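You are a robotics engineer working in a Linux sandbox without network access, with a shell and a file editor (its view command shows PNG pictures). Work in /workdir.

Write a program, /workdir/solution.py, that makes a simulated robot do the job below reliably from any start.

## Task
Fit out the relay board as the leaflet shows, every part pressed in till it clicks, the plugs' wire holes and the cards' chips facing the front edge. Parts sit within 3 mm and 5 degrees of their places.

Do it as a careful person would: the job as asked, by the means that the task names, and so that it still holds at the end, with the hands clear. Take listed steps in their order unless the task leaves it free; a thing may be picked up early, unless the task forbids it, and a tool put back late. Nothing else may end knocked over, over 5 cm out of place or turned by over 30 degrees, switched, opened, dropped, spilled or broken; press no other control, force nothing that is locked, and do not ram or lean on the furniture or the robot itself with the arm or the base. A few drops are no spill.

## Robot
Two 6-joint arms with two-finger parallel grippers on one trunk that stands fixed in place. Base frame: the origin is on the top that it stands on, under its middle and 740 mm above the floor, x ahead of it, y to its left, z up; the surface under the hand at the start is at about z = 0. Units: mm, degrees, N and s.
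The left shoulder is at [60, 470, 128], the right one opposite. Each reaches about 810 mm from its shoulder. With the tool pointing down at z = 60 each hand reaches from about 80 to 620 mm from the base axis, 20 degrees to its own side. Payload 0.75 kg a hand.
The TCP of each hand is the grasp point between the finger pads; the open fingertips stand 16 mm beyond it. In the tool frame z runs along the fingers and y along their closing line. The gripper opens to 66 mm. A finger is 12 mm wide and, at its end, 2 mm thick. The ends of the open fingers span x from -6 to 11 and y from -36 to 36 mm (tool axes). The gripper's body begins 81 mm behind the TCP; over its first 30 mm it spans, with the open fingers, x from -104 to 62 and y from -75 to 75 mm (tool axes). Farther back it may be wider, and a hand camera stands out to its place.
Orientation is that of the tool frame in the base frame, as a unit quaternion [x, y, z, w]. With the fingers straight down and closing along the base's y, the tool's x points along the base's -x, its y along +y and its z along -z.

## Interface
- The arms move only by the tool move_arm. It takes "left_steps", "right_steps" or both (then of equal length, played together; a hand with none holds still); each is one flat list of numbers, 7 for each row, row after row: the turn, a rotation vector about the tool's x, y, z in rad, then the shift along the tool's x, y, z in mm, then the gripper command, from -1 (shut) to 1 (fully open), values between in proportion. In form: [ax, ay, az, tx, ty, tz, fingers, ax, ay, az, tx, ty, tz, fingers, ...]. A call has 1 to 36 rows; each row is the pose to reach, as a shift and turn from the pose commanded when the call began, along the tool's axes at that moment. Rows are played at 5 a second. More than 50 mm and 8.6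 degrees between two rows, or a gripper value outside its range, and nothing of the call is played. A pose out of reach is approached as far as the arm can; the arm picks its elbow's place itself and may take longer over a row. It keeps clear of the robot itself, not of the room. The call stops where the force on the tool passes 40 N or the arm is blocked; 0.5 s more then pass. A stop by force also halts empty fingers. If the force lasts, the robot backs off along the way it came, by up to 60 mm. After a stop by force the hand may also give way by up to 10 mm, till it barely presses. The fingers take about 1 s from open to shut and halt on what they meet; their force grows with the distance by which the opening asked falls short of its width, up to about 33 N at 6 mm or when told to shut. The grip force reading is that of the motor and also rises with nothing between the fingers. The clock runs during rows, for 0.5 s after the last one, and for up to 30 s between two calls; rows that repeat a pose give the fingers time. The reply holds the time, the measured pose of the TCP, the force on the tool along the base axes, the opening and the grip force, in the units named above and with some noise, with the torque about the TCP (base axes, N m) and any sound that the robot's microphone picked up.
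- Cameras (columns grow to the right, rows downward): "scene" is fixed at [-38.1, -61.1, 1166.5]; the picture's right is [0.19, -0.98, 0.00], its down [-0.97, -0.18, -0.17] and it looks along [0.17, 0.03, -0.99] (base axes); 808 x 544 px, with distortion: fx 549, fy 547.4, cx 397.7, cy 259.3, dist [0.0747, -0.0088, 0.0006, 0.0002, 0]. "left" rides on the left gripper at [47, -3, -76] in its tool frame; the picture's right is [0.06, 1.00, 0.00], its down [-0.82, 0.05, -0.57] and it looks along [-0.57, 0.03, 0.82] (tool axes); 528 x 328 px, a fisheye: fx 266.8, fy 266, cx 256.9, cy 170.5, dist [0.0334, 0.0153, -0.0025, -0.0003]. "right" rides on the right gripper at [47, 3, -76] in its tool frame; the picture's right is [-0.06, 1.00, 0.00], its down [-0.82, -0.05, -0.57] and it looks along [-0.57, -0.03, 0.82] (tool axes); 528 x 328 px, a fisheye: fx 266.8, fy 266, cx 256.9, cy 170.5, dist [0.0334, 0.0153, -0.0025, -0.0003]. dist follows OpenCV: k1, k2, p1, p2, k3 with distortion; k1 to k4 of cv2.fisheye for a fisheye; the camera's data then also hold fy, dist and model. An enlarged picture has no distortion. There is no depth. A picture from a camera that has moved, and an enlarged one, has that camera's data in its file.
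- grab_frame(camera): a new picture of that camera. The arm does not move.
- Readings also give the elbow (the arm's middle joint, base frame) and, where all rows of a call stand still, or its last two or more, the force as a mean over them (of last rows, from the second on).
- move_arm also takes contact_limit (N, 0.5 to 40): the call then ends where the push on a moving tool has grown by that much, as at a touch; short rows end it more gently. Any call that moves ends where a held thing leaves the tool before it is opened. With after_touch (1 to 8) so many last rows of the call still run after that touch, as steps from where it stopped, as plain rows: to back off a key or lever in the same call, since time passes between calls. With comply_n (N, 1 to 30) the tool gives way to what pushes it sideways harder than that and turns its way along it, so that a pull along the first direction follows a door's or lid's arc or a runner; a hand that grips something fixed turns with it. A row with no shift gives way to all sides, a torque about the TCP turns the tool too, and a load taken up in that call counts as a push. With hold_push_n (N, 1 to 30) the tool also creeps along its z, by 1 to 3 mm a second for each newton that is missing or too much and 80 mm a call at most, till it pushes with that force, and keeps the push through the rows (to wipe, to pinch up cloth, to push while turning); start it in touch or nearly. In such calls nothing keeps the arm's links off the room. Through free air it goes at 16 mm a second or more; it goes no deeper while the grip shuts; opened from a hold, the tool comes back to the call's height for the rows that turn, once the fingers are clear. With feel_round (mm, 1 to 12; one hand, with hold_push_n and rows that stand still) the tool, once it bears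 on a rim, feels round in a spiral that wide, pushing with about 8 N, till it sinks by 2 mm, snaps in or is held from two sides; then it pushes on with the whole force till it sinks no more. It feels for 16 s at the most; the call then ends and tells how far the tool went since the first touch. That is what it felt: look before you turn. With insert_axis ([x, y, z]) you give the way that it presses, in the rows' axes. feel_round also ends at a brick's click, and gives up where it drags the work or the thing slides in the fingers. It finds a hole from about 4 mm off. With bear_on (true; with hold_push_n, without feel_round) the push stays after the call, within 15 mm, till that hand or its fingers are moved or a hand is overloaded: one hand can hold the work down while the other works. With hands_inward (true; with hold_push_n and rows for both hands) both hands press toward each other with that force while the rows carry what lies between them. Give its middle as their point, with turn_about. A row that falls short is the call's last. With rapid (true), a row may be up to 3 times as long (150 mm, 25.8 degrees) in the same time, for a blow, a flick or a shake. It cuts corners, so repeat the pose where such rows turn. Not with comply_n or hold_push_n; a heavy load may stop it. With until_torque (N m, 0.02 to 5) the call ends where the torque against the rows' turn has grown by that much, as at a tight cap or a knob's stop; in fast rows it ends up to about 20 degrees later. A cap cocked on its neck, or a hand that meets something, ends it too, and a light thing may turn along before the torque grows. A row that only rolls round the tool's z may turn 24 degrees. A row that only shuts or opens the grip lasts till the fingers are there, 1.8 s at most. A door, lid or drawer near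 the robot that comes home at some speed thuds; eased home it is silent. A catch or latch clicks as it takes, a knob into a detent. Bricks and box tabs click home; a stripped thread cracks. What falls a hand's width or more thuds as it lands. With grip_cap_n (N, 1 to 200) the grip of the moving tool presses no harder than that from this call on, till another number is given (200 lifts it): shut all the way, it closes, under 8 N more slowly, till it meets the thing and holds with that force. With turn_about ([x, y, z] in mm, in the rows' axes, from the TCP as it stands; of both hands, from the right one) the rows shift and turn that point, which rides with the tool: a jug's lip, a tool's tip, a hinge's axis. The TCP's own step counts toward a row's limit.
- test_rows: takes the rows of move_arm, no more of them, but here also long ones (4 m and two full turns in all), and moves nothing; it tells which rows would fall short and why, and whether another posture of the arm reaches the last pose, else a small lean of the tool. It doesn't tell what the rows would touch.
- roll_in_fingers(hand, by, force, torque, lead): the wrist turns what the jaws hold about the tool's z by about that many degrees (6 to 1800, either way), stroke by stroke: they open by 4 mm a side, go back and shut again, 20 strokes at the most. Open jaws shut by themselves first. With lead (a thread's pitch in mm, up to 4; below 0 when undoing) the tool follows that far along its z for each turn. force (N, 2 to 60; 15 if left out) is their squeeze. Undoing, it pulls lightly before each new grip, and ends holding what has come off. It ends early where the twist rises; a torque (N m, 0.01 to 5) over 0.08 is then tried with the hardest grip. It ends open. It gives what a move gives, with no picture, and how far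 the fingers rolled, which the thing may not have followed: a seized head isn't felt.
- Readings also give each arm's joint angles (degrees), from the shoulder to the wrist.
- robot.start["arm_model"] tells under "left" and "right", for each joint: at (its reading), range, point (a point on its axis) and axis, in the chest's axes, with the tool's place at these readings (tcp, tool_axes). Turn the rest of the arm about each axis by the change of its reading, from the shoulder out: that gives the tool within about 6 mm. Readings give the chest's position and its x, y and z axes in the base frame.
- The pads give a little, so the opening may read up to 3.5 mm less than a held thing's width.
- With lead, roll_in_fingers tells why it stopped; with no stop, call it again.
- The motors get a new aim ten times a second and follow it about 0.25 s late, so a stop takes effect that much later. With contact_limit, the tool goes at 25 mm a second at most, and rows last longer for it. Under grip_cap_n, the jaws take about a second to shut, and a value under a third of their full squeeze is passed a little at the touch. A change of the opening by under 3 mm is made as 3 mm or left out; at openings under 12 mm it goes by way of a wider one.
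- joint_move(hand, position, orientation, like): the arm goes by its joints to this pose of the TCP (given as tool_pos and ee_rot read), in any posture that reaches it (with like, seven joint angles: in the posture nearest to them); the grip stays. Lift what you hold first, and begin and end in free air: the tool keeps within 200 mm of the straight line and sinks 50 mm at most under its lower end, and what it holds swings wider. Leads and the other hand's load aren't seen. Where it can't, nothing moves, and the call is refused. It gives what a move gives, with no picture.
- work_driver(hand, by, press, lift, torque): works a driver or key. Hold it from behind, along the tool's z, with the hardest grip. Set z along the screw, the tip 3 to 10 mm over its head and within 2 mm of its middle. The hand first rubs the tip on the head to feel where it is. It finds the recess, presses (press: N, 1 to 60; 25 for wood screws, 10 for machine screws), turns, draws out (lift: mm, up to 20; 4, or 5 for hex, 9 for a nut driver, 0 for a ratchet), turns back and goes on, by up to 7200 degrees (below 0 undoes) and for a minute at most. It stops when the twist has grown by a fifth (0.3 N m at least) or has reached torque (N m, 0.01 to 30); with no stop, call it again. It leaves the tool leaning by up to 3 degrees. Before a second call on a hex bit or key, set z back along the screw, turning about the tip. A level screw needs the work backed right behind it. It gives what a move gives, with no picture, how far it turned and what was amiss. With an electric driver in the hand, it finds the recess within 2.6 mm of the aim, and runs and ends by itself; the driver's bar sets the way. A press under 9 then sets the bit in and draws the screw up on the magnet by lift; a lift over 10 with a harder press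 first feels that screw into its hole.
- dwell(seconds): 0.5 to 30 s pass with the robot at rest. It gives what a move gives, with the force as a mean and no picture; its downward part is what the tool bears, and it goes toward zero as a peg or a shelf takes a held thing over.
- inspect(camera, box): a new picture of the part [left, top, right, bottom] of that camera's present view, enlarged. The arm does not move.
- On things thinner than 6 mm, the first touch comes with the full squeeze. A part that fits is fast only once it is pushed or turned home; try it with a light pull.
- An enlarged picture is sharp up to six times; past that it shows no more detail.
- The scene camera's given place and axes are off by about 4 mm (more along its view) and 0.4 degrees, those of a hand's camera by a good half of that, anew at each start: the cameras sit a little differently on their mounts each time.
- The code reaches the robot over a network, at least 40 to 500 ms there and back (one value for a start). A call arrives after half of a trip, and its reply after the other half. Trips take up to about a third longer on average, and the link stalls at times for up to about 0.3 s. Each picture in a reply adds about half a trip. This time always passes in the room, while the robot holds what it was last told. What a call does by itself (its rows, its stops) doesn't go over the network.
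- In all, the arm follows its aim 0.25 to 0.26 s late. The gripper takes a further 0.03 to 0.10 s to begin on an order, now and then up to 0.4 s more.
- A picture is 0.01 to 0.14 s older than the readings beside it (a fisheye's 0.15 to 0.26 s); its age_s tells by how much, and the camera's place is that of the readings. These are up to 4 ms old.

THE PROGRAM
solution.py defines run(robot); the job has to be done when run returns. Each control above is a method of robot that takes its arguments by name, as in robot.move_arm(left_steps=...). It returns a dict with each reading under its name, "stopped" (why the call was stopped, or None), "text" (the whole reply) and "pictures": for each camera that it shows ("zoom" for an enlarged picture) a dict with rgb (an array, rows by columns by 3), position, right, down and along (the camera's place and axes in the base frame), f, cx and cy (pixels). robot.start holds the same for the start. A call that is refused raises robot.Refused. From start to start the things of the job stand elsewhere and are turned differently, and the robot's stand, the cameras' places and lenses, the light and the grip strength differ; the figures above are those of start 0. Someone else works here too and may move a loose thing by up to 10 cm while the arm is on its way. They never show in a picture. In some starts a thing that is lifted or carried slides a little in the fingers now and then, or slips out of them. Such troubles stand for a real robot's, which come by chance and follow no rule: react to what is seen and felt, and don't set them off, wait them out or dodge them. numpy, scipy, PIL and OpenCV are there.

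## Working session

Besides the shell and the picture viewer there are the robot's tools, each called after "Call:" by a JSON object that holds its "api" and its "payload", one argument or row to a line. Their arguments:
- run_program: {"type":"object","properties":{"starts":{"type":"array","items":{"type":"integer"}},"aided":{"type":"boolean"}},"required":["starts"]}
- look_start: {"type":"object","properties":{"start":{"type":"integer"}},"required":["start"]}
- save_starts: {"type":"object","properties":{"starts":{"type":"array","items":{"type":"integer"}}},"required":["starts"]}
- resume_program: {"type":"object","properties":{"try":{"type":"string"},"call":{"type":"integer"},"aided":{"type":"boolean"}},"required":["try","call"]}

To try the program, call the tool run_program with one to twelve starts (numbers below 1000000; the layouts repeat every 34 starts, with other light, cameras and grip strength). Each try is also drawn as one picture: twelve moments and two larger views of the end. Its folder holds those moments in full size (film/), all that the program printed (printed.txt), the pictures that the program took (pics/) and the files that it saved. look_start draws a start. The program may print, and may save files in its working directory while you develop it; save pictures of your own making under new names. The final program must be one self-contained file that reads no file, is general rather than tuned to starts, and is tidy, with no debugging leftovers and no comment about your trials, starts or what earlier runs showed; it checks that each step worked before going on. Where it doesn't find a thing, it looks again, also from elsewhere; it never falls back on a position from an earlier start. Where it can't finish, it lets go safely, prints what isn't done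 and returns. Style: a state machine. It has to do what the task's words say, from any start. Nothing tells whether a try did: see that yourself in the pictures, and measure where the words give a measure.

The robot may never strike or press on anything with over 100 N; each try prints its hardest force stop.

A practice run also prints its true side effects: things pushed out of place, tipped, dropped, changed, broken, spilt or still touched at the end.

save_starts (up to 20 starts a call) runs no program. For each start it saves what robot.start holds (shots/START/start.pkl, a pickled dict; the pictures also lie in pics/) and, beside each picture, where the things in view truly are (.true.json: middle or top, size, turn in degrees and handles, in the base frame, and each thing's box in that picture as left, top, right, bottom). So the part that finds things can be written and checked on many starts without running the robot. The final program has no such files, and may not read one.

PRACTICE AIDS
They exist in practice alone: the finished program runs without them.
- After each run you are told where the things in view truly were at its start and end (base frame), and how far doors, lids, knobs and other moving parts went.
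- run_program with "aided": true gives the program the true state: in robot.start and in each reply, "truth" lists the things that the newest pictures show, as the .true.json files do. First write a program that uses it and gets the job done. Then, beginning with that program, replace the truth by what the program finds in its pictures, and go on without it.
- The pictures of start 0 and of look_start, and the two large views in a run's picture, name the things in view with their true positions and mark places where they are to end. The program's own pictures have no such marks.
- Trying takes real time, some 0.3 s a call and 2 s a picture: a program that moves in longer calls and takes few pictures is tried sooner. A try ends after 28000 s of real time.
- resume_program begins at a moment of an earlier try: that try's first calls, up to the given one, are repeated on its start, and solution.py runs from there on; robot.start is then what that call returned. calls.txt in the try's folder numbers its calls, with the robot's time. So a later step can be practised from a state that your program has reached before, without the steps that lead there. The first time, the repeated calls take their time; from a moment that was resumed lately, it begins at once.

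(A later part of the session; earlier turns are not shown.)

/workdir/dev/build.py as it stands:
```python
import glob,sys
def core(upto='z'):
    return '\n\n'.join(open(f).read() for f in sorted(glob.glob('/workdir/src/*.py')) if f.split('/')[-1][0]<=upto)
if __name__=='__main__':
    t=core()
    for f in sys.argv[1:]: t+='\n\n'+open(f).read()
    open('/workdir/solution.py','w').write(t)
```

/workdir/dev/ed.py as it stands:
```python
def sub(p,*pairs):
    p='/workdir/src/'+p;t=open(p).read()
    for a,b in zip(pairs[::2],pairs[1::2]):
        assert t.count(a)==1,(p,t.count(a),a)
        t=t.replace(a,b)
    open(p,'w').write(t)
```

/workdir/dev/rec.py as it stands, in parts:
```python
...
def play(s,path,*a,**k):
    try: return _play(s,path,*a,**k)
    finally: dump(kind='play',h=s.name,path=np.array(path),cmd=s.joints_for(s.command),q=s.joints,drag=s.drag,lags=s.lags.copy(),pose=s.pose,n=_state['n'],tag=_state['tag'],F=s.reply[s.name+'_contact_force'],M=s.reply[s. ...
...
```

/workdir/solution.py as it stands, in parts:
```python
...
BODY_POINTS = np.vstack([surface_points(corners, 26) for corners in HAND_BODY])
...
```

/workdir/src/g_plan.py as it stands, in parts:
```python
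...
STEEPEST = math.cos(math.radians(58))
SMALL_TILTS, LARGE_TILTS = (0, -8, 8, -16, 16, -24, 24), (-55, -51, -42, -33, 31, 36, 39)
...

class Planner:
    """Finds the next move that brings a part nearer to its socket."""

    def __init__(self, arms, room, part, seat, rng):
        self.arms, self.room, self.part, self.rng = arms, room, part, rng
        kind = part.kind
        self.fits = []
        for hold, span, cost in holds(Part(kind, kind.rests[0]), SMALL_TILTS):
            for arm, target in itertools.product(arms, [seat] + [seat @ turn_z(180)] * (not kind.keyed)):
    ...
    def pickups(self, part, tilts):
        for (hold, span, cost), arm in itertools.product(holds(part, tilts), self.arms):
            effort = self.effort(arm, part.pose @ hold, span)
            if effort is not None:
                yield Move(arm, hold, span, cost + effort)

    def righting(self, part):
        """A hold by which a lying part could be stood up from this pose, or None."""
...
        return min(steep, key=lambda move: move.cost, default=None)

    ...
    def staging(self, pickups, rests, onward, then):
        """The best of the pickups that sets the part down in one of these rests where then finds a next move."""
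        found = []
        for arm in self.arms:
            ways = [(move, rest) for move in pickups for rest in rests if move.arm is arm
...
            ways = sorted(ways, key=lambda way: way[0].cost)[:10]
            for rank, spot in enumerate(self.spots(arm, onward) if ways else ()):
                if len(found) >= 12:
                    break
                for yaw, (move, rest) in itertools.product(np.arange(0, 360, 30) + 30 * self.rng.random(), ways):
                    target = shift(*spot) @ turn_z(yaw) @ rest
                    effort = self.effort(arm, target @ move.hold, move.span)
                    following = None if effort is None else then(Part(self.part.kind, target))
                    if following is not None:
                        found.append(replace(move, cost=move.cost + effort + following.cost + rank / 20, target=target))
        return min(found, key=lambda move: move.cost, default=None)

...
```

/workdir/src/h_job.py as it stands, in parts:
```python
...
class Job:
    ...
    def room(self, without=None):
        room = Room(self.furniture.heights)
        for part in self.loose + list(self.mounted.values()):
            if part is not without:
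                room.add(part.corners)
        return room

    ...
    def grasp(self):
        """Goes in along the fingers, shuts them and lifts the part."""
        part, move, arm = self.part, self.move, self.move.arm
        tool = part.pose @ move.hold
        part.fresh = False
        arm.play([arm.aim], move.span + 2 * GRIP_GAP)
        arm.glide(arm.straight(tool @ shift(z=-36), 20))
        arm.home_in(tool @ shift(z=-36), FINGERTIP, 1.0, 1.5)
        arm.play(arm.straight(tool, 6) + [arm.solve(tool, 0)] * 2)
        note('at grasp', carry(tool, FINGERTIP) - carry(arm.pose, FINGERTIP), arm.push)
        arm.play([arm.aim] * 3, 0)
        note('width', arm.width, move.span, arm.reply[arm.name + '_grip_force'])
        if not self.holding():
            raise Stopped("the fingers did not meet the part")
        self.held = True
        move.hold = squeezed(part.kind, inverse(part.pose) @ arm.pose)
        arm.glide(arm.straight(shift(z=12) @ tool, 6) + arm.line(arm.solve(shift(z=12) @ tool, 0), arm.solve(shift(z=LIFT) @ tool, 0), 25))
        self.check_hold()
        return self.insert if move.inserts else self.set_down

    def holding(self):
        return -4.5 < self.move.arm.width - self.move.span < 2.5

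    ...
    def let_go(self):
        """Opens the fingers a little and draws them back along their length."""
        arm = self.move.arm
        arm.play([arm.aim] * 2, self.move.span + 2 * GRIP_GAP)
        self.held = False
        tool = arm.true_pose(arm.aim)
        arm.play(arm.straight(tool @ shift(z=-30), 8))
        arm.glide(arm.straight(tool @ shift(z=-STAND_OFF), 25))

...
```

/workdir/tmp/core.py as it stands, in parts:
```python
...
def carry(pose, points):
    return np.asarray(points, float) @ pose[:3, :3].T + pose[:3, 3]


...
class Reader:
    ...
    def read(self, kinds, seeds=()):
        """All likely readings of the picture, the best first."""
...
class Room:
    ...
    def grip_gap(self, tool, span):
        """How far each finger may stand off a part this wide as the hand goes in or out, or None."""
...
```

```bash
cd /workdir/dev; python - <<'E'
from ed import sub
sub('g_plan.py','''        steep = [move for move in self.pickups(part, LARGE_TILTS) if move.hold[2, 2] < -STEEPEST]
''','''        steep = [move for move in self.pickups(part, LARGE_TILTS) if suits(move.hold, part.kind.rests[0])]
''','''            ways = [(move, rest) for move in pickups for rest in rests if move.arm is arm
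                    and (rest @ move.hold)[2, 2] < -STEEPEST and abs((rest @ move.hold)[2, 1]) < 0.12]
''','''            ways = [(move, rest) for move in pickups for rest in rests if move.arm is arm and suits(move.hold, rest)]
''','''class Planner:''','''def suits(hold, rest):
    """Whether a part in this hold can be put on a bare table in this rest."""
    tool = rest @ hold
    return tool[2, 2] < -STEEPEST and abs(tool[2, 1]) < 0.12 and carry(tool, BODY_POINTS)[:, 2].min() > 8


class Planner:''')
E
(python w14.py $(seq 0 16) > ../tmp/p1.txt &  python w14.py $(seq 17 33) > ../tmp/p2.txt; wait); cat ../tmp/p1.txt ../tmp/p2.txt
```

```text
0 14s lL R8 L llL L L R R lL llL llL lL rrR24 R16 R rrR
1 10s lL R L lL lL lL16 R rR lL llL llL lL8 llL rrR R R
2 12s rrL R8 L L L lL8 R rR rL llL lL llL R24 rR8 R rrR
3 10s lL R L8 lL24 L llR R rR lL lL l!lR8 lR24 R rR rlR8 R
4 19s llL R L llL L lL8 rR R llL llL llL lL8 llL rR8 rR R
5 8s llL8 R L8 lL24 L lR R R llL lL lL24 rrR R R R rR
6 11s lL R llL lL L lL8 rR R llL llL llL lL8 R16 R R rR
7 11s llL R L L16 L L24 rR R llL llL lR?8 llL24 R8 rR R R
8 10s lL L?16 L L L L R rR lL lL llL llL lL rrR16 R R
9 16s llL R L lL8 L llL24 R R lL llL llL8 llL24 llL R R R8
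10 11s llL R L L L L16 R R llL llL lL lR R16 rR rR R
11 12s lL R16 L L16 L lL8 R rrR llL lL lL llL R24 rrR R rR
12 21s lL R24 L llL llL llL R R llL lL llL llL L16 rR24 R16 R
13 13s llL L L L L lL R R llL llL llL l!lL L24 rR24 rR16 R
14 12s lL R L L L lL8 rrR R llL llL llL lL rR24 rR8 R R
15 15s llL R L8 lL24 llL lR R R lL lL llL16 lL24 R rrR R R
16 16s llL R L lL lL lL16 NONE13 R lL llL llL lL8 rR16 rrR R R
17 17s llL R24 L lL L L llL8 R lL llL lL llL L rrR24 L16 R
18 13s lL L L llL L lL llL8 R llL lL lL lL llL rR24 rR16 R
19 19s llL L16 L llL llL llL rrR R lL lL lL llL lL rR24 llL R
20 17s lL R lL llL llL lL16 R R llL lL llL llL8 R16 rR R rR
21 14s rrR16 R L8 lL24 L lR rR R llL llL lL16 llL24 R24 rR R rR
22 16s llL R L8 L24 L lR rrR R llL llL lL16 llL24 R rR rrR rR
23 13s llL R L L L lL16 R R llL llL lL llL8 R16 rR R R8
24 11s rL8 R L8 L24 L llR8 R R8 lL llL llL16 lL24 R rR R rR
25 12s llL R16 L llL L llL R rR lL rR24 lL llL R24 R16 rR R
26 15s llL R L L L llL8 rR R8 lL lL llL llL R16 rR l!?lL R
27 11s l!lL R L8 L24 L lR R rrR lL llL lL16 llL24 R8 rR R R
28 17s llL R L lL L L16 R R lL lL llL llL8 R24 rrR8 rrR R
29 13s llR R L8 lL24 L lR R rrR lL lL lL16 llR?16 R16 rrR rR R
30 21s llL R L lL lL llL8 R R llL llL llL lL R16 rrR rrR rR
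31 11s lL8 R llL8 lL24 L lR R R lL lL lL16 lL24 rR rrR R R8
32 19s lL R8 L llL llL llL16 R R lL llL llL llR R16 rR R R
33 15s llL R L llL lL lL R R llL llL lL llL rR24 R24 R!16 R
```

```bash
cd /workdir/dev; python - <<'E'
from ed import sub
sub('h_job.py',"        arm.play([arm.aim], move.span + 2 * GRIP_GAP)\n        arm.glide","        arm.play([arm.aim], self.loose_grip(tool))\n        arm.glide",
"        arm.play([arm.aim] * 2, self.move.span + 2 * GRIP_GAP)\n","        arm.play([arm.aim] * 2, self.loose_grip(arm.pose))\n",
"    def holding(self):",'''    def loose_grip(self, tool):
        """The opening at which the fingers pass both the part and its neighbours."""
        return self.move.span + 2 * (self.room(self.part).grip_gap(tool, self.move.span) or 2.5)

    def holding(self):''')
E
python build.py rec.py; python -c "
import ast;ast.parse(open('/workdir/solution.py').read())"; grep -n "GRIP_GAP\|BOARD_SIZE" ../solution.py
```

```text
(no output)
```

Call:
{"api": "run_program", "payload": {
  "starts": [0,5],
  "aided": true
}}

```text
start 0: the program ran to its end; ended at 1376 s after 784 calls; force stops 8, the hardest at 58 N; side effects: none; picture: runs/009_start0/film.png
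truly, at the start (base frame, mm): blue relay middle [114.0, 207.0, 17.0], turned -119.0 degrees; orange relay middle [151.0, 316.0, 11.0], turned 10.0 degrees; orange relay middle [259.0, 277.0, 17.0], turned -115.0 degrees; blue relay middle [338.0, 493.0, 17.0], turned -83.0 degrees; pink fuse middle [231.0, 337.0, 7.0], turned 93.0 degrees; green fuse middle [341.0, 260.0, 7.0], turned -127.0 degrees; red fuse middle [66.0, 265.0, 7.0], turned -147.0 degrees; yellow fuse middle [378.0, 450.0, 7.0], turned -65.0 degrees; three-way terminal plug middle [238.0, -156.0, 9.0], turned -134.0 degrees; five-way terminal plug middle [70.0, -305.0, 13.0], turned -129.0 degrees; two-way terminal plug middle [193.0, -173.0, 13.0], turned -86.0 degrees; four-way terminal plug middle [101.0, -214.0, 9.0], turned -161.0 degrees; green control card middle [247.0, -227.0, 23.0], turned -95.0 degrees; blue network card middle [359.0, -199.0, 23.0], turned -112.0 degrees; silver converter middle [84.0, -134.0, 10.0], turned -176.0 degrees; heat sink middle [435.0, 399.0, 12.0], turned -33.0 degrees
truly, at the end (base frame, mm): blue relay middle [114.0, 207.0, 17.0], turned -119.0 degrees; orange relay middle [151.0, 316.0, 11.0], turned 10.0 degrees; orange relay middle [259.0, 277.0, 17.0], turned -115.0 degrees; blue relay middle [338.0, 493.0, 17.0], turned -83.0 degrees; pink fuse middle [231.0, 337.0, 7.0], turned 93.0 degrees; green fuse middle [341.0, 260.0, 7.0], turned -127.0 degrees; red fuse middle [66.0, 265.0, 7.0], turned -147.0 degrees; yellow fuse middle [378.0, 450.0, 7.0], turned -65.0 degrees; three-way terminal plug middle [238.0, -156.0, 9.0], turned -134.0 degrees; five-way terminal plug middle [70.0, -305.0, 13.0], turned -129.0 degrees; two-way terminal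 plug middle [193.0, -173.0, 13.0], turned -86.0 degrees; four-way terminal plug middle [101.0, -214.0, 9.0], turned -161.0 degrees; green control card middle [247.0, -227.0, 23.0], turned -95.0 degrees; blue network card middle [359.0, -199.0, 23.0], turned -112.0 degrees; silver converter middle [84.0, -134.0, 10.0], turned -176.0 degrees; heat sink middle [435.0, 399.0, 12.0], turned -33.0 degrees
ose is now the measured one
take_stock: stopped in row 6 (right hand): the arm was blocked (hand on something outside); the commanded pose is now the measured one
take_stock: stopped in row 6 (right hand): the arm was blocked (hand on something outside); the commanded pose is now the measured one
take_stock: stopped in row 6 (right hand): the force on the tool passed its limit at 57 N (the readings are from after the stop); the commanded pose is now the measured one
take_stock: stopped in row 6 (right hand): the arm was blocked (hand on something outside); the commanded pose is now the measured one
take_stock: stopped in row 6 (right hand): the arm was blocked (hand on something outside); the commanded pose is now the measured one
take_stock: stopped in row 6 (right hand): the arm was blocked (hand on something outside); the commanded pose is now the measured one
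take_stock: stopped in row 6 (right hand): the arm was blocked (hand on something outside); the commanded pose is now the measured one
take_stock: stopped in row 6 (right hand): the arm was blocked (hand on something outside); the commanded pose is now the measured one
take_stock: stopped in row 6 (right hand): the force on the tool passed its limit at 52 N (the readings are from after the stop); the commanded pose is now the measured one
take_stock: stopped in row 6 (right hand): the arm was blocked (hand on something outside); the commanded pose is now the measured one
take_stock: stopped in row 6 (right hand): the force on the tool passed its limit at 54 N (the readings are from after the stop); the commanded pose is now the measured one
take_stock: stopped in row 6 (right hand): the arm was blocked (hand on something outside); the commanded pose is now the measured one
take_stock: stopped in row 6 (right hand): the force on the tool passed its limit at 51 N (the readings are from after the stop); the commanded pose is now the measured one
take_stock: stopped in row 6 (right hand): the arm was blocked (hand on something outside); the commanded pose is now the measured one
take_stock: stopped in row 6 (right hand): the arm was blocked (hand on something outside); the commanded pose is now the measured one
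take_stock: stopped in row 6 (right hand): the force on the tool passed its limit at 54 N (the readings are from after the stop); the commanded pose is now the measured one
Not fitted: Q1, Q2, DC-DC, K2, K3, K1, K4, CONTROL, NETWORK, F1, F2, F3, F4, X1, X2, X3, X4
cpu 70 clock 1376.3 calls 784

start 5: the program ran to its end; ended at 3060 s after 1897 calls; force stops 0; side effects: rb plug2 is still touched; picture: runs/009_start5/film.png
truly, at the start (base frame, mm): blue relay middle [304.0, 130.0, 17.0], turned -74.0 degrees; orange relay middle [223.0, 177.0, 17.0], turned -114.0 degrees; orange relay middle [388.0, 262.0, 11.0], turned 106.0 degrees; blue relay middle [254.0, 298.0, 11.0], turned -44.0 degrees; pink fuse middle [431.0, 165.0, 7.0], turned -39.0 degrees; green fuse middle [68.0, 74.0, 7.0], turned 95.0 degrees; red fuse middle [34.0, 298.0, 7.0], turned -77.0 degrees; yellow fuse middle [452.0, -93.0, 7.0], turned 30.0 degrees; three-way terminal plug middle [128.0, -270.0, 13.0], turned -60.0 degrees; five-way terminal plug middle [285.0, -523.0, 13.0], turned -73.0 degrees; two-way terminal plug middle [159.0, -218.0, 13.0], turned -80.0 degrees; four-way terminal plug middle [250.0, -409.0, 9.0], turned 97.0 degrees; green control card middle [267.0, -328.0, 23.0], turned -80.0 degrees; blue network card middle [171.0, -330.0, 23.0], turned -111.0 degrees; silver converter middle [101.0, -141.0, 10.0], turned -103.0 degrees; heat sink middle [161.0, 258.0, 12.0], turned -179.0 degrees
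truly, at the end (base frame, mm): blue relay middle [332.0, 16.0, 44.0], turned -90.0 degrees; orange relay middle [332.0, -39.0, 44.0], turned 90.0 degrees; orange relay middle [332.0, -94.0, 43.0], turned 90.0 degrees; blue relay middle [332.0, -149.0, 43.0], turned 90.0 degrees; pink fuse middle [282.0, 16.0, 40.0], turned 90.0 degrees; green fuse middle [282.0, -39.0, 39.0], turned -90.0 degrees; red fuse middle [282.0, -94.0, 39.0], turned 90.0 degrees; yellow fuse middle [282.0, -149.0, 40.0], turned 91.0 degrees; three-way terminal plug middle [232.0, 16.0, 40.0], turned -90.0 degrees; five-way terminal plug middle [164.0, 140.0, 13.0], turned -77.0 degrees; two-way terminal plug middle [232.0, -93.0, 44.0], turned -89.0 degrees; four-way terminal plug middle [250.0, -409.0, 9.0], turned 97.0 degrees; green control card middle [363.0, -208.0, 49.0], turned -90.0 degrees; blue network card middle [288.0, -208.0, 49.0], turned -90.0 degrees; silver converter middle [383.0, -125.0, 35.0], turned 90.0 degrees; heat sink middle [383.0, -48.0, 42.0], turned -89.0 degrees
press: the part did not go into its socket
press: the part did not go into its socket
Q1: heat sink is in NO CLICK
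Q2: heat sink is in NO CLICK
press: the part did not go into its socket
DC-DC: converter is in NO CLICK
K2: orange relay is in NO CLICK
press: the part did not go into its socket
press: the part did not go into its socket
K3: orange relay is in NO CLICK
press: the part did not go into its socket
press: the part did not go into its socket
press: the part did not go into its socket
press: the part did not go into its socket
K1: blue relay is in NO CLICK
K4: blue relay is in NO CLICK
CONTROL: control card is in NO CLICK
NETWORK: network card is in NO CLICK
F1: pink fuse is in NO CLICK
approach: no clear way
F2: green fuse is in NO CLICK
press: the part did not go into its socket
press: the part did not go into its socket
F3: red fuse is in NO CLICK
F4: yellow fuse is in NO CLICK
X1: three-way plug is in NO CLICK
press: the part did not go into its socket
press: the part did not go into its socket
press: the part did not go into its socket
press: the part did not go into its socket
press: the part did not go into its socket
press: the part did not go into its socket
press: the part did not go into its socket
press: the part did not go into its socket
press: the part did not go into its socket
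press: the part did not go into its socket
press: the part did not go into its socket
press: the part did not go into its socket
press: the part did not go into its socket
press: the part did not go into its socket
Not fitted: X2, X3, X4
cpu 75 clock 3059.9 calls 1897
```

```bash
cd /workdir/runs; grep -v "  home" 009_start0/log.txt | cut -c1-220 | head -50; grep TEXT 009_start5/log.txt | cut -d' ' -f4- | cut -c1-150| sort | uniq -c | sort -rn | head
```

```text
[0 0] STATE locate
[3 5] board [255.  51.] 0.8732989430427551 leaflet [468.07 134.81] 0.5741272
[3 5] STATE calibrate
[4 5] tips 0.9759036144578314 [ 0.92 -3.75 -4.13  0.    0.    0.  ]
[7 11] left 210 0.14 [259.19  53.35] [-0.    0.14  0.11  2.93  0.2  -0.03  3.24 -1.54  3.98 -0.1   0.23 -0.17 -0.    0.   -0.15  0.01 -0.01 -0.  ]
[9 16] left 201 0.20 [260.44  54.69] [ 0.    0.3   0.2   3.04  0.19 -0.9   3.32 -1.61  3.97 -0.15  0.19 -0.17  0.   -0.    1.54  0.02 -0.01  0.  ]
[12 22] left 232 0.25 [260.06  55.13] [ 0.    0.32  0.23  2.99  0.23 -1.24  3.45 -1.55  3.98 -0.11  0.12 -0.18  0.   -0.    1.73 -0.01 -0.01  0.  ]
[14 27] left 278 0.25 [259.45  56.08] [-0.   -0.36  0.99  2.84 -0.2  -2.14  3.66 -1.59  3.96 -0.14 -0.   -0.21 -0.   -0.    1.02  0.12 -0.06 -0.  ]
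[16 31] left 215 0.28 [259.82  55.83] [ 0.02 -0.4   0.83  2.81 -0.12 -2.31  3.68 -1.58  3.94 -0.14 -0.02 -0.22 -0.   -0.    0.97  0.3  -0.07  0.  ]
[19 36] left 176 0.30 [259.96  56.17] [ 0.03 -0.45  0.86  2.82 -0.11 -2.37  3.63 -1.56  3.93 -0.13  0.01 -0.21  0.   -0.    0.81  0.31 -0.08  0.  ]
[22 43] left 204 0.30 [259.92  56.59] [ 0.01 -0.6   0.9   2.84 -0.05 -2.43  3.6  -1.51  3.9  -0.1   0.02 -0.23 -0.   -0.   -0.02  0.35 -0.16  0.  ]
[24 48] left 267 0.35 [259.56  56.06] [-0.02 -0.4   0.78  2.78 -0.02 -2.49  3.56 -1.51  3.91 -0.09  0.03 -0.25 -0.    0.    0.29  0.28 -0.16 -0.  ]
[27 55] left 220 0.39 [259.34  55.95] [-0.05 -0.43  0.79  2.79 -0.03 -2.49  3.57 -1.49  3.93 -0.07  0.02 -0.26 -0.    0.    0.29  0.29 -0.16 -0.  ]
[29 55] tips 0.8795180722891566 [-0.52  0.56  0.51  0.    0.    0.  ]
[33 67] right 201 0.34 [250.13  51.65] [-0.12  0.03  0.07  0.5   2.57 -4.67 -0.64  0.14 -0.64  0.2   0.03  0.12  0.08  0.02  0.46  0.    0.01 -0.  ]
[35 72] right 253 0.34 [251.72  52.3 ] [-0.72  0.24 -0.15  1.11  2.53 -5.46 -0.5   0.24 -0.64  0.26 -0.05  0.11  0.1   0.11  1.7  -0.04 -0.09 -0.03]
[37 77] right 185 0.34 [251.08  52.22] [-0.67  0.25 -0.27  1.2   2.66 -5.27 -0.57  0.16 -0.65  0.21 -0.01  0.12  0.11 -0.08  1.24 -0.12 -0.24 -0.03]
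[39 82] right 190 0.32 [252.08  52.12] [-0.83  0.26 -0.21  1.25  2.67 -5.6  -0.6   0.12 -0.66  0.19  0.01  0.12  0.11  0.45  1.34 -0.14 -0.36 -0.03]
[42 88] right 194 0.33 [251.05  51.89] [-0.68  0.31 -0.13  1.19  2.64 -5.29 -0.54  0.17 -0.63  0.22 -0.02  0.12  0.11  0.22  1.46 -0.02 -0.33 -0.03]
[45 95] right 218 0.32 [251.4   51.73] [-0.72  0.22 -0.08  1.17  2.66 -5.41 -0.5   0.14 -0.66  0.21 -0.04  0.13  0.11  0.53  1.27 -0.08 -0.31 -0.03]
[48 100] right 240 0.34 [251.48  51.8 ] [-0.72  0.37 -0.02  1.17  2.59 -5.42 -0.49  0.13 -0.59  0.22 -0.05  0.14  0.11  0.49  2.03  0.03 -0.41 -0.03]
[51 107] right 207 0.34 [251.7   51.79] [-0.76  0.37 -0.03  1.19  2.6  -5.51 -0.48  0.14 -0.58  0.23 -0.05  0.15  0.11  0.6   1.84  0.02 -0.44 -0.03]
[51 107] STATE take_stock
[75 149] read [ 353.62 -197.46   11.  ] 1.00 [('network card', 503, np.float64(0.77), np.float64(0.78)), ('network card', 467, np.float64(0.55), np.float64(0.78))]
[75 149] found network card [ 352.67 -199.49   23.  ] [0. 0. 1.] 67.44828573980266
[77 152] read [  93.3  -213.35   11.  ] 1.00 [('four-way plug', 1005, np.float64(1.0), np.float64(0.99)), ('four-way plug', 909, np.float64(0.48), np.float64(0.98))]
[77 152] found four-way plug [  94.55 -211.97    8.85] [-0.33  0.95  0.  ] 19.02905146387616
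[80 155] read [ 185.61 -172.64   11.  ] 1.00 [('two-way plug', 454, np.float64(0.96), np.float64(0.94)), ('two-way plug', 386, np.float64(0.96), np.float64(0.84))]
[80 155] found two-way plug [ 186.7  -171.34   12.5 ] [0. 0. 1.] 93.37223761022612
[82 158] read [ 235.88 -228.02   11.  ] 1.00 [('control card', 621, np.float64(0.91), np.float64(0.75)), ('control card', 616, np.float64(0.94), np.float64(0.75))]
[82 158] found control card [ 240.76 -226.32   23.  ] [0. 0. 1.] 84.78113270702701
[84 161] read [ 230.45 -155.16   11.  ] 1.00 [('three-way plug', 772, np.float64(0.9), np.float64(0.97)), ('three-way plug', 705, np.float64(0.5), np.float64(0.96))]
[84 161] found three-way plug [ 231.64 -155.      8.85] [-0.71  0.7   0.  ] 45.54422682084761
[87 166] read [  68.26 -292.63   11.  ] 1.00 [('five-way plug', 968, np.float64(0.97), np.float64(0.96)), ('five-way plug', 847, np.float64(0.85), np.float64(0.88))]
[87 166] found five-way plug [  62.3  -302.56   12.5 ] [0. 0. 1.] 50.62551624703139
[89 173] read [ 627.19 -524.25   11.  ] 0.00 []
[91 177] read [ 627.19 -524.25   11.  ] 0.00 []
[92 179] TEXT stops so far: 1 | stopped in row 6 (right hand): the arm was blocked (hand on something outside); the commanded pose is now the measured one
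[92 179] STOPPED stopped in row 6 (right hand): the arm was blocked (hand on something outside); the commanded pose is now the measured one
[92 179] STATE recover
[93 182] TEXT stops so far: 1
[93 182] STATE take_stock
[94 185] TEXT stops so far: 1
[96 189] TEXT stops so far: 1
[98 191] TEXT stops so far: 1
[100 194] TEXT stops so far: 1
[102 197] TEXT stops so far: 1
[104 200] TEXT stops so far: 1
[106 204] TEXT stops so far: 1
[109 210] TEXT stops so far: 1
     10 heard: snap
```

View /workdir/runs/009_start5/film.png

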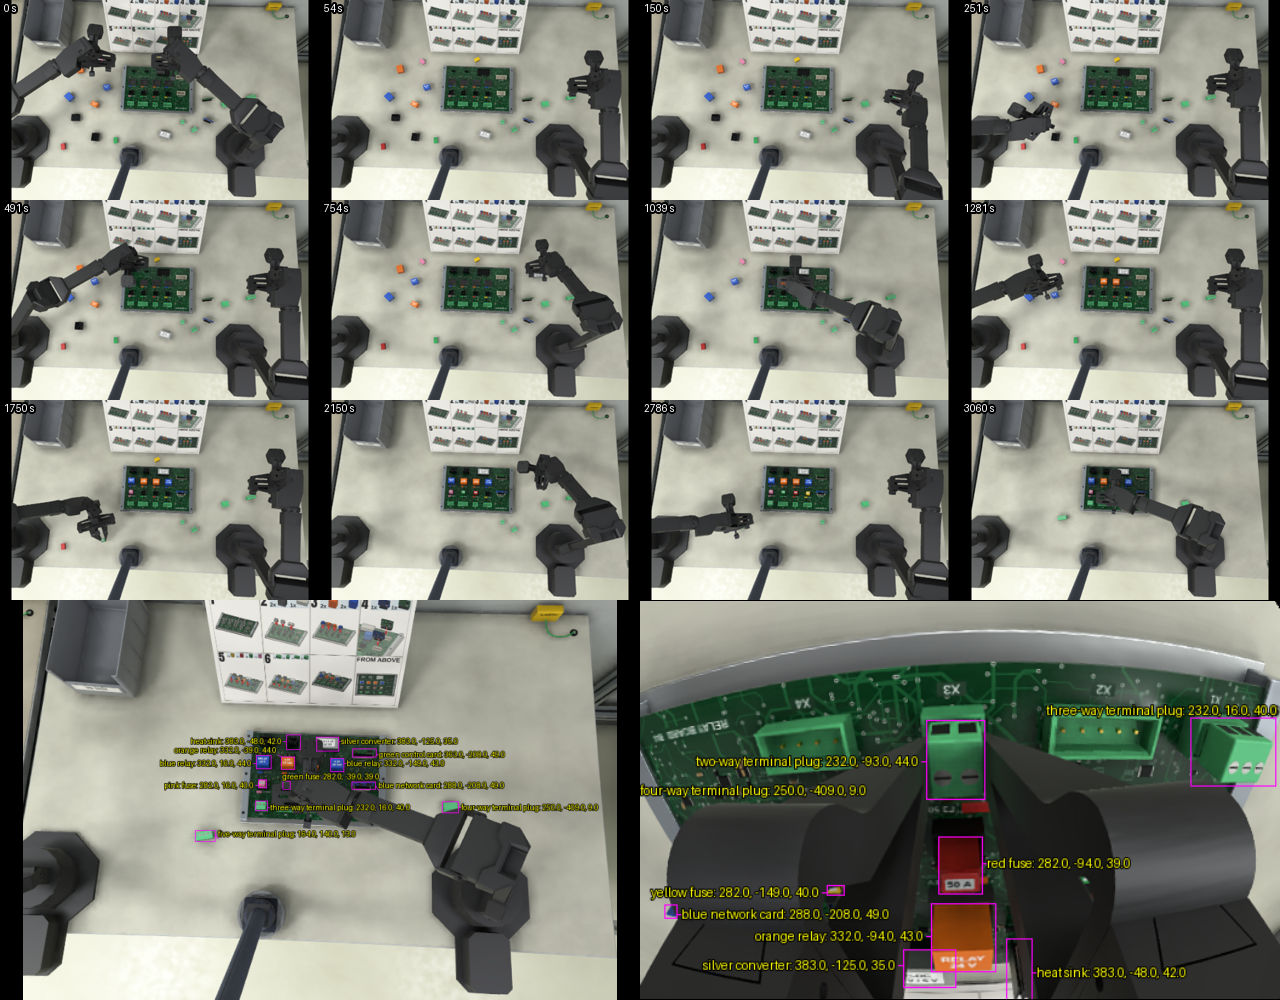

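```bash
cd /workdir/runs; sed 's/np.float64//g' 009_start5/log.txt | grep -v "  home" | awk '/STATE choose/{f=1} f' | cut -c1-170 | head -150
```

```text
[173 322] STATE choose
[173 322] PLAN Q1 heat sink left False 3.0 [155.17 258.15  12.  ] [137.   240.37  12.  ] tilt [0, 0] 30.0
[173 322] STATE approach
[176 330] pre [(np.False_, 1243, (0.83), (0.93)), (np.True_, 1243, (0.83), (0.93)), (np.True_, 1243, (0.83), (0.93))] [ 0.88 -0.92  0.  ]
[176 330] STATE grasp
[179 337] at grasp [-0.83  0.42 -0.59] 4.4
[180 338] width 29.1 30.0 33.0
[183 341] hold heat sink 0.99 [ 1.15  0.14 -0.18] [-0.01  0.18 -0.08]
[183 341] STATE set_down
[185 346] hold heat sink 0.99 [ 0.   -0.01 -0.02] [ 0.02 -0.03  0.02]
[187 350] set [ 0.06  0.3  -0.27 -0.11 -0.26  0.12] 7.7
[190 355] STATE choose
[190 355] PLAN Q1 heat sink left False 3.4 [ 73.28 160.83  12.  ] [120. 140.   0.] tilt [39, 51] 30.0
[190 355] STATE approach
[193 362] pre [(np.True_, 1242, (0.85), (0.89)), (np.True_, 1242, (0.85), (0.89)), (np.False_, 1183, (0.85), (0.89))] [-1.07  0.33 -0.  ]
[193 362] STATE grasp
[196 369] at grasp [-0.31  1.04 -1.08] 3.6
[197 370] width 29.1 30.0 32.8
[200 373] hold heat sink 0.98 [0.98 0.13 1.19] [0.28 0.42 0.03]
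[200 373] STATE set_down
[203 381] hold heat sink 0.95 [ 0.06 -0.05 -0.04] [0.13 0.06 0.07]
[205 386] set [ 0.25  0.52 -0.17  0.    0.1  -0.15] 5.9
[208 391] STATE choose
[208 391] PLAN Q1 heat sink left True 0.1 [120.55 140.22  17.  ] [377.82  10.47  25.5 ] tilt [0, 0] 30.0
[208 391] STATE approach
[210 395] pre [(np.True_, 777, (0.55), (0.85)), (np.True_, 750, (0.68), (0.86)), (np.True_, 734, (0.55), (0.85))] [ 0.66 -1.02  0.  ]
[210 395] STATE grasp
[214 403] at grasp [-1.09 -0.22 -0.87] 3.6
[215 404] width 29.1 30.0 33.0
[218 407] hold heat sink 0.97 [ 0.59  0.16 -0.26] [ 0.08 -0.05  0.02]
[218 407] STATE insert
[221 414] hold heat sink 0.87 [-0.02 -0.02 -0.13] [ 0.06  0.01 -0.02]
[229 426] STATE press
[230 428] press 19.0 [-0.89  1.31 22.83  0.35  0.36 -0.08] [6.2, -8.3, 1.3] 29.1
[231 429] press 12.0 [-0.8   1.64 22.5   0.8   0.59 -0.  ] [-1.6, 2.8, 11.9] 29.1
[232 431] press 8.0 [-0.91  1.87 22.31  1.03  0.82 -0.03] [-5.7, 8.3, 14.7] 29.1
[232 431] STOPPED the part did not go into its socket
[232 431] STATE recover
[235 434] hold heat sink 0.70 [-0.02 -0.02 -0.1 ] [ 0.42  0.06 -0.22]
[235 434] STATE set_down
[237 442] hold heat sink 0.97 [-0.16 -0.01  0.13] [ 0.   -0.1   0.09]
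[240 448] set [ 0.03 -0.69  1.71 -0.19  0.07  0.57] 4.0
[243 453] STATE choose
[243 453] PLAN Q1 heat sink left True 0.1 [340.11 339.38  17.  ] [377.82  10.47  25.5 ] tilt [0, 0] 30.0
[243 453] STATE approach
[245 454] pre [(np.True_, 811, (0.63), (0.86)), (np.True_, 811, (0.63), (0.86)), (np.True_, 808, (0.63), (0.86))] [-0.02 -0.27  0.  ]
[245 454] STATE grasp
[251 465] at grasp [-1.01  1.89 -0.43] 3.8
[252 467] width 29.1 30.0 33.3
[254 470] hold heat sink 0.97 [-0.01  0.14 -0.53] [0.32 0.07 0.  ]
[254 470] STATE insert
[257 477] hold heat sink 0.79 [-0.04  0.01 -0.04] [-0.09  0.06 -0.22]
[267 492] STATE press
[268 494] press 19.0 [-1.13 -0.77 20.54 -0.31 -0.04  0.28] [-1.3, 3.8, 6.0] 29.1
[269 496] press 12.0 [-1.61 -1.01 19.75  0.03  0.31  0.35] [1.8, -1.5, 17.0] 29.1
[270 497] press 8.0 [-1.57 -1.05 19.76  0.15  0.43  0.34] [-0.4, 2.7, 18.5] 29.1
[271 498] press 4.0 [-1.62 -0.93 19.64  0.37  0.54  0.32] [-2.3, 3.3, 20.9] 29.1
[272 500] press 0.0 [-1.72 -0.83 19.54  0.37  0.54  0.32] [-6.3, 12.3, 22.2] 29.3
[273 501] press -2.0 [-2.56 -0.51 19.03  0.6   0.66  0.42] [-3.1, 7.0, 26.0] 29.3
[274 502] press -4.0 [-2.79 -0.54 18.96  0.72  0.89  0.41] [-2.1, 6.4, 27.7] 29.3
[274 502] STOPPED the part did not go into its socket
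[274 502] STATE recover
[277 505] hold heat sink 0.68 [-0.49 -0.1  -0.59] [ 1.53 -3.28  0.26]
[277 505] STATE set_down
[279 513] hold heat sink 0.95 [-0.11 -0.    0.01] [ 0.01 -0.11  0.14]
[283 521] set [ 0.22 -0.89  0.13 -0.34 -0.14  0.01] 5.6
[286 526] STATE choose
[286 526] PLAN Q1 heat sink left True 0.1 [140.44 139.32  17.  ] [377.82  10.47  25.5 ] tilt [0, 0] 30.0
[286 526] STATE approach
[288 528] pre [(np.True_, 785, (0.61), (0.85)), (np.True_, 785, (0.61), (0.85)), (np.True_, 780, (0.61), (0.85))] [-0.05 -0.45  0.  ]
[288 528] STATE grasp
[292 536] at grasp [-0.15  0.17 -0.05] 3.3
[293 537] width 29.1 30.0 32.4
[295 540] hold heat sink 0.95 [ 0.01  0.13 -0.03] [0.43 0.12 0.08]
[295 540] STATE insert
[298 548] hold heat sink 0.85 [ 0.    0.   -0.04] [-0.01  0.13 -0.11]
[308 563] STATE press
[309 565] press 19.0 [-0.95 -1.82 17.68 -0.38 -0.17  0.19] [3.4, -5.7, 2.8] 29.1
[310 566] press 12.0 [-1.14 -1.63 11.46 -0.26 -0.17  0.25] [3.4, -4.8, 2.3] 29.1
[311 567] press 8.0 [-0.94 -1.88  7.87 -0.26 -0.18  0.21] [2.8, -3.8, 2.5] 29.1
[312 569] press 4.0 [-0.9  -1.66  4.47 -0.15 -0.06  0.29] [1.3, -2.7, 2.2] 29.1
[313 570] press 0.0 [-0.7  -2.01  0.17 -0.14 -0.07  0.25] [2.9, -3.7, 2.2] 29.1
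[314 571] press -2.0 [-0.8  -1.81  0.07 -0.14 -0.07  0.25] [-2.2, 2.5, 2.3] 29.1
[315 572] press -4.0 [-0.89 -1.55 -0.05 -0.03 -0.07  0.25] [-0.4, 1.6, 4.7] 29.1
[316 573] press -6.0 [-0.89 -1.55 -0.15 -0.03 -0.07  0.24] [0.0, 0.2, 9.1] 29.1
[317 574] press -8.0 [-0.94 -1.49 -0.25  0.08  0.05  0.23] [3.2, -4.0, 13.1] 29.1
[318 575] press -10.0 [-1.   -1.43 -0.35  0.2   0.16  0.22] [2.5, -2.7, 14.3] 29.1
[319 576] press -12.0 [-1.   -1.53 -0.34  0.2   0.16  0.22] [-2.9, 4.9, 14.9] 29.1
[326 584] STATE choose
[326 584] PLAN Q2 heat sink left False 5.4 [120.28 239.68  12.  ] [120. 220.   0.] tilt [39, 51] 30.0
[326 584] STATE approach
[329 588] pre [(np.True_, 1307, (0.87), (0.92)), (np.True_, 1253, (0.7), (0.91)), (np.False_, 1248, (0.87), (0.92))] [-1.62 -1.2   0.  ]
[329 588] STATE grasp
[333 596] at grasp [-0.01  1.42 -0.33] 4.1
[334 597] width 29.3 30.0 32.6
[337 600] hold heat sink 0.92 [0.73 0.15 1.2 ] [0.28 0.6  0.36]
[337 600] STATE set_down
[339 608] hold heat sink 0.93 [-0.01 -0.03  0.04] [0.15 0.01 0.01]
[342 614] set [ 0.5  -0.22  0.59 -0.25  0.03 -0.19] 3.9
[345 619] STATE choose
[345 619] PLAN Q2 heat sink left True 1.8 [120.52 219.91  17.  ] [377.81 -44.53  25.5 ] tilt [16, 16] 24.0
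[345 619] STATE approach
[348 624] pre [(np.True_, 706, (0.61), (0.95)), (np.True_, 706, (0.61), (0.95)), (np.True_, 706, (0.61), (0.95))] [ 0.57 -1.17  0.  ]
[348 624] STATE grasp
[352 632] at grasp [ 0.5  -0.45 -1.41] 2.7
[353 634] width 22.8 24.0 33.5
[356 636] hold heat sink 0.70 [-0.68  0.43  1.79] [-0.37 -3.12 -0.27]
[356 636] STATE insert
[359 644] hold heat sink 0.56 [-0.14 -0.1   0.  ] [ 0.36 -0.02  0.14]
[369 659] STATE press
[370 661] press 19.0 [-0.22  0.9  23.55  0.29  0.13 -0.2 ] [1.3, -1.0, 3.2] 22.8
[371 662] press 12.0 [-0.33  1.15 16.28  0.32  0.29 -0.31] [0.0, -0.6, 2.8] 22.8
[372 664] press 8.0 [-0.62  1.21 12.58  0.15  0.1  -0.11] [-1.4, 2.7, 2.8] 22.8
[373 665] press 4.0 [-0.67  1.3   8.71  0.17  0.21  0.12] [0.0, -0.8, 3.2] 22.8
[374 666] press 0.0 [-0.58  1.43  6.52  0.25  0.29  0.11] [2.0, -1.9, 9.2] 22.8
[375 667] press -2.0 [-0.67  1.43  6.32  0.25  0.29  0.11] [1.2, -1.6, 10.3] 22.8
[376 668] press -4.0 [-0.59  1.47  4.81  0.33  0.21  0.08] [0.7, 0.2, 8.8] 22.8
[377 670] press -6.0 [-0.73  1.76  2.72  0.49  0.37  0.08] [1.1, -0.9, 9.9] 22.8
[378 671] press -8.0 [-0.72  1.76  2.42  0.49  0.37  0.08] [0.6, -0.6, 9.5] 22.8
[379 672] press -10.0 [-0.47  1.92 -1.77  0.5   0.36  0.05] [1.3, -0.4, 8.4] 22.8
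[380 673] press -12.0 [-0.47  1.92 -1.97  0.5   0.36  0.04] [1.0, -0.4, 10.7] 22.8
[387 680] STATE choose
[387 680] PLAN DC-DC converter right True 0.0 [  96.46 -141.43    9.5 ] [ 377.8  -125.53   25.5 ] tilt [0, 0] 50.8
[387 680] STATE approach
[391 692] pre [(np.True_, 1303, (0.99), 1.0), (np.True_, 1303, (0.99), 1.0)] [-0.8  -0.43  0.  ]
[391 692] STATE grasp
[395 700] at grasp [-0.56  0.84 -0.39] 3.7
[396 701] width 49.7 50.8 33.0
[399 704] hold converter 0.89 [ 1.22 -0.02 -0.78] [ 0.1  -0.42  0.19]
[399 704] STATE insert
[401 711] hold converter 0.97 [ 0.08 -0.02 -0.11] [0.22 0.05 0.05]
[411 726] STATE press
[412 728] press 3.5 [ 1.96  0.43  5.53  0.07 -0.31  0.07] [0.8, -0.8, 6.2] 49.7
[413 729] press 0.0 [ 1.96  0.43  5.33  0.07 -0.32 -0.05] [-2.1, -2.7, 13.3] 49.7
[413 729] STOPPED the part did not go into its socket
[413 729] STATE recover
[415 732] hold converter 0.97 [-0.01 -0.01 -0.02] [ 0.01 -0.08  0.01]
[415 732] STATE set_down
[418 735] hold converter 0.96 [-0.06 -0.01  0.06] [ 0.02 -0.03  0.  ]
[420 740] set [ 0.63  0.67  0.82  0.08 -0.2  -0.08] 8.2
[423 745] STATE choose
[423 745] PLAN DC-DC converter right True 0.0 [ 380.49 -379.26    9.5 ] [ 377.8  -125.53   25.5 ] tilt [0, 0] 50.8
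[423 745] STATE approach
[425 747] pre [(np.True_, 1326, (0.79), 1.0), (np.True_, 1326, (0.79), 1.0)] [0.23 0.17 0.  ]
[425 747] STATE grasp
[429 754] at grasp [-0.01 -0.43 -0.83] 4.0
[430 756] width 49.7 50.8 32.7
[432 759] hold converter 0.99 [-0.01 -0.03 -0.92] [ 0.05 -0.8   0.13]
[432 759] STATE insert
[434 762] hold converter 0.99 [ 0.03 -0.02 -0.04] [0.21 0.03 0.06]
```

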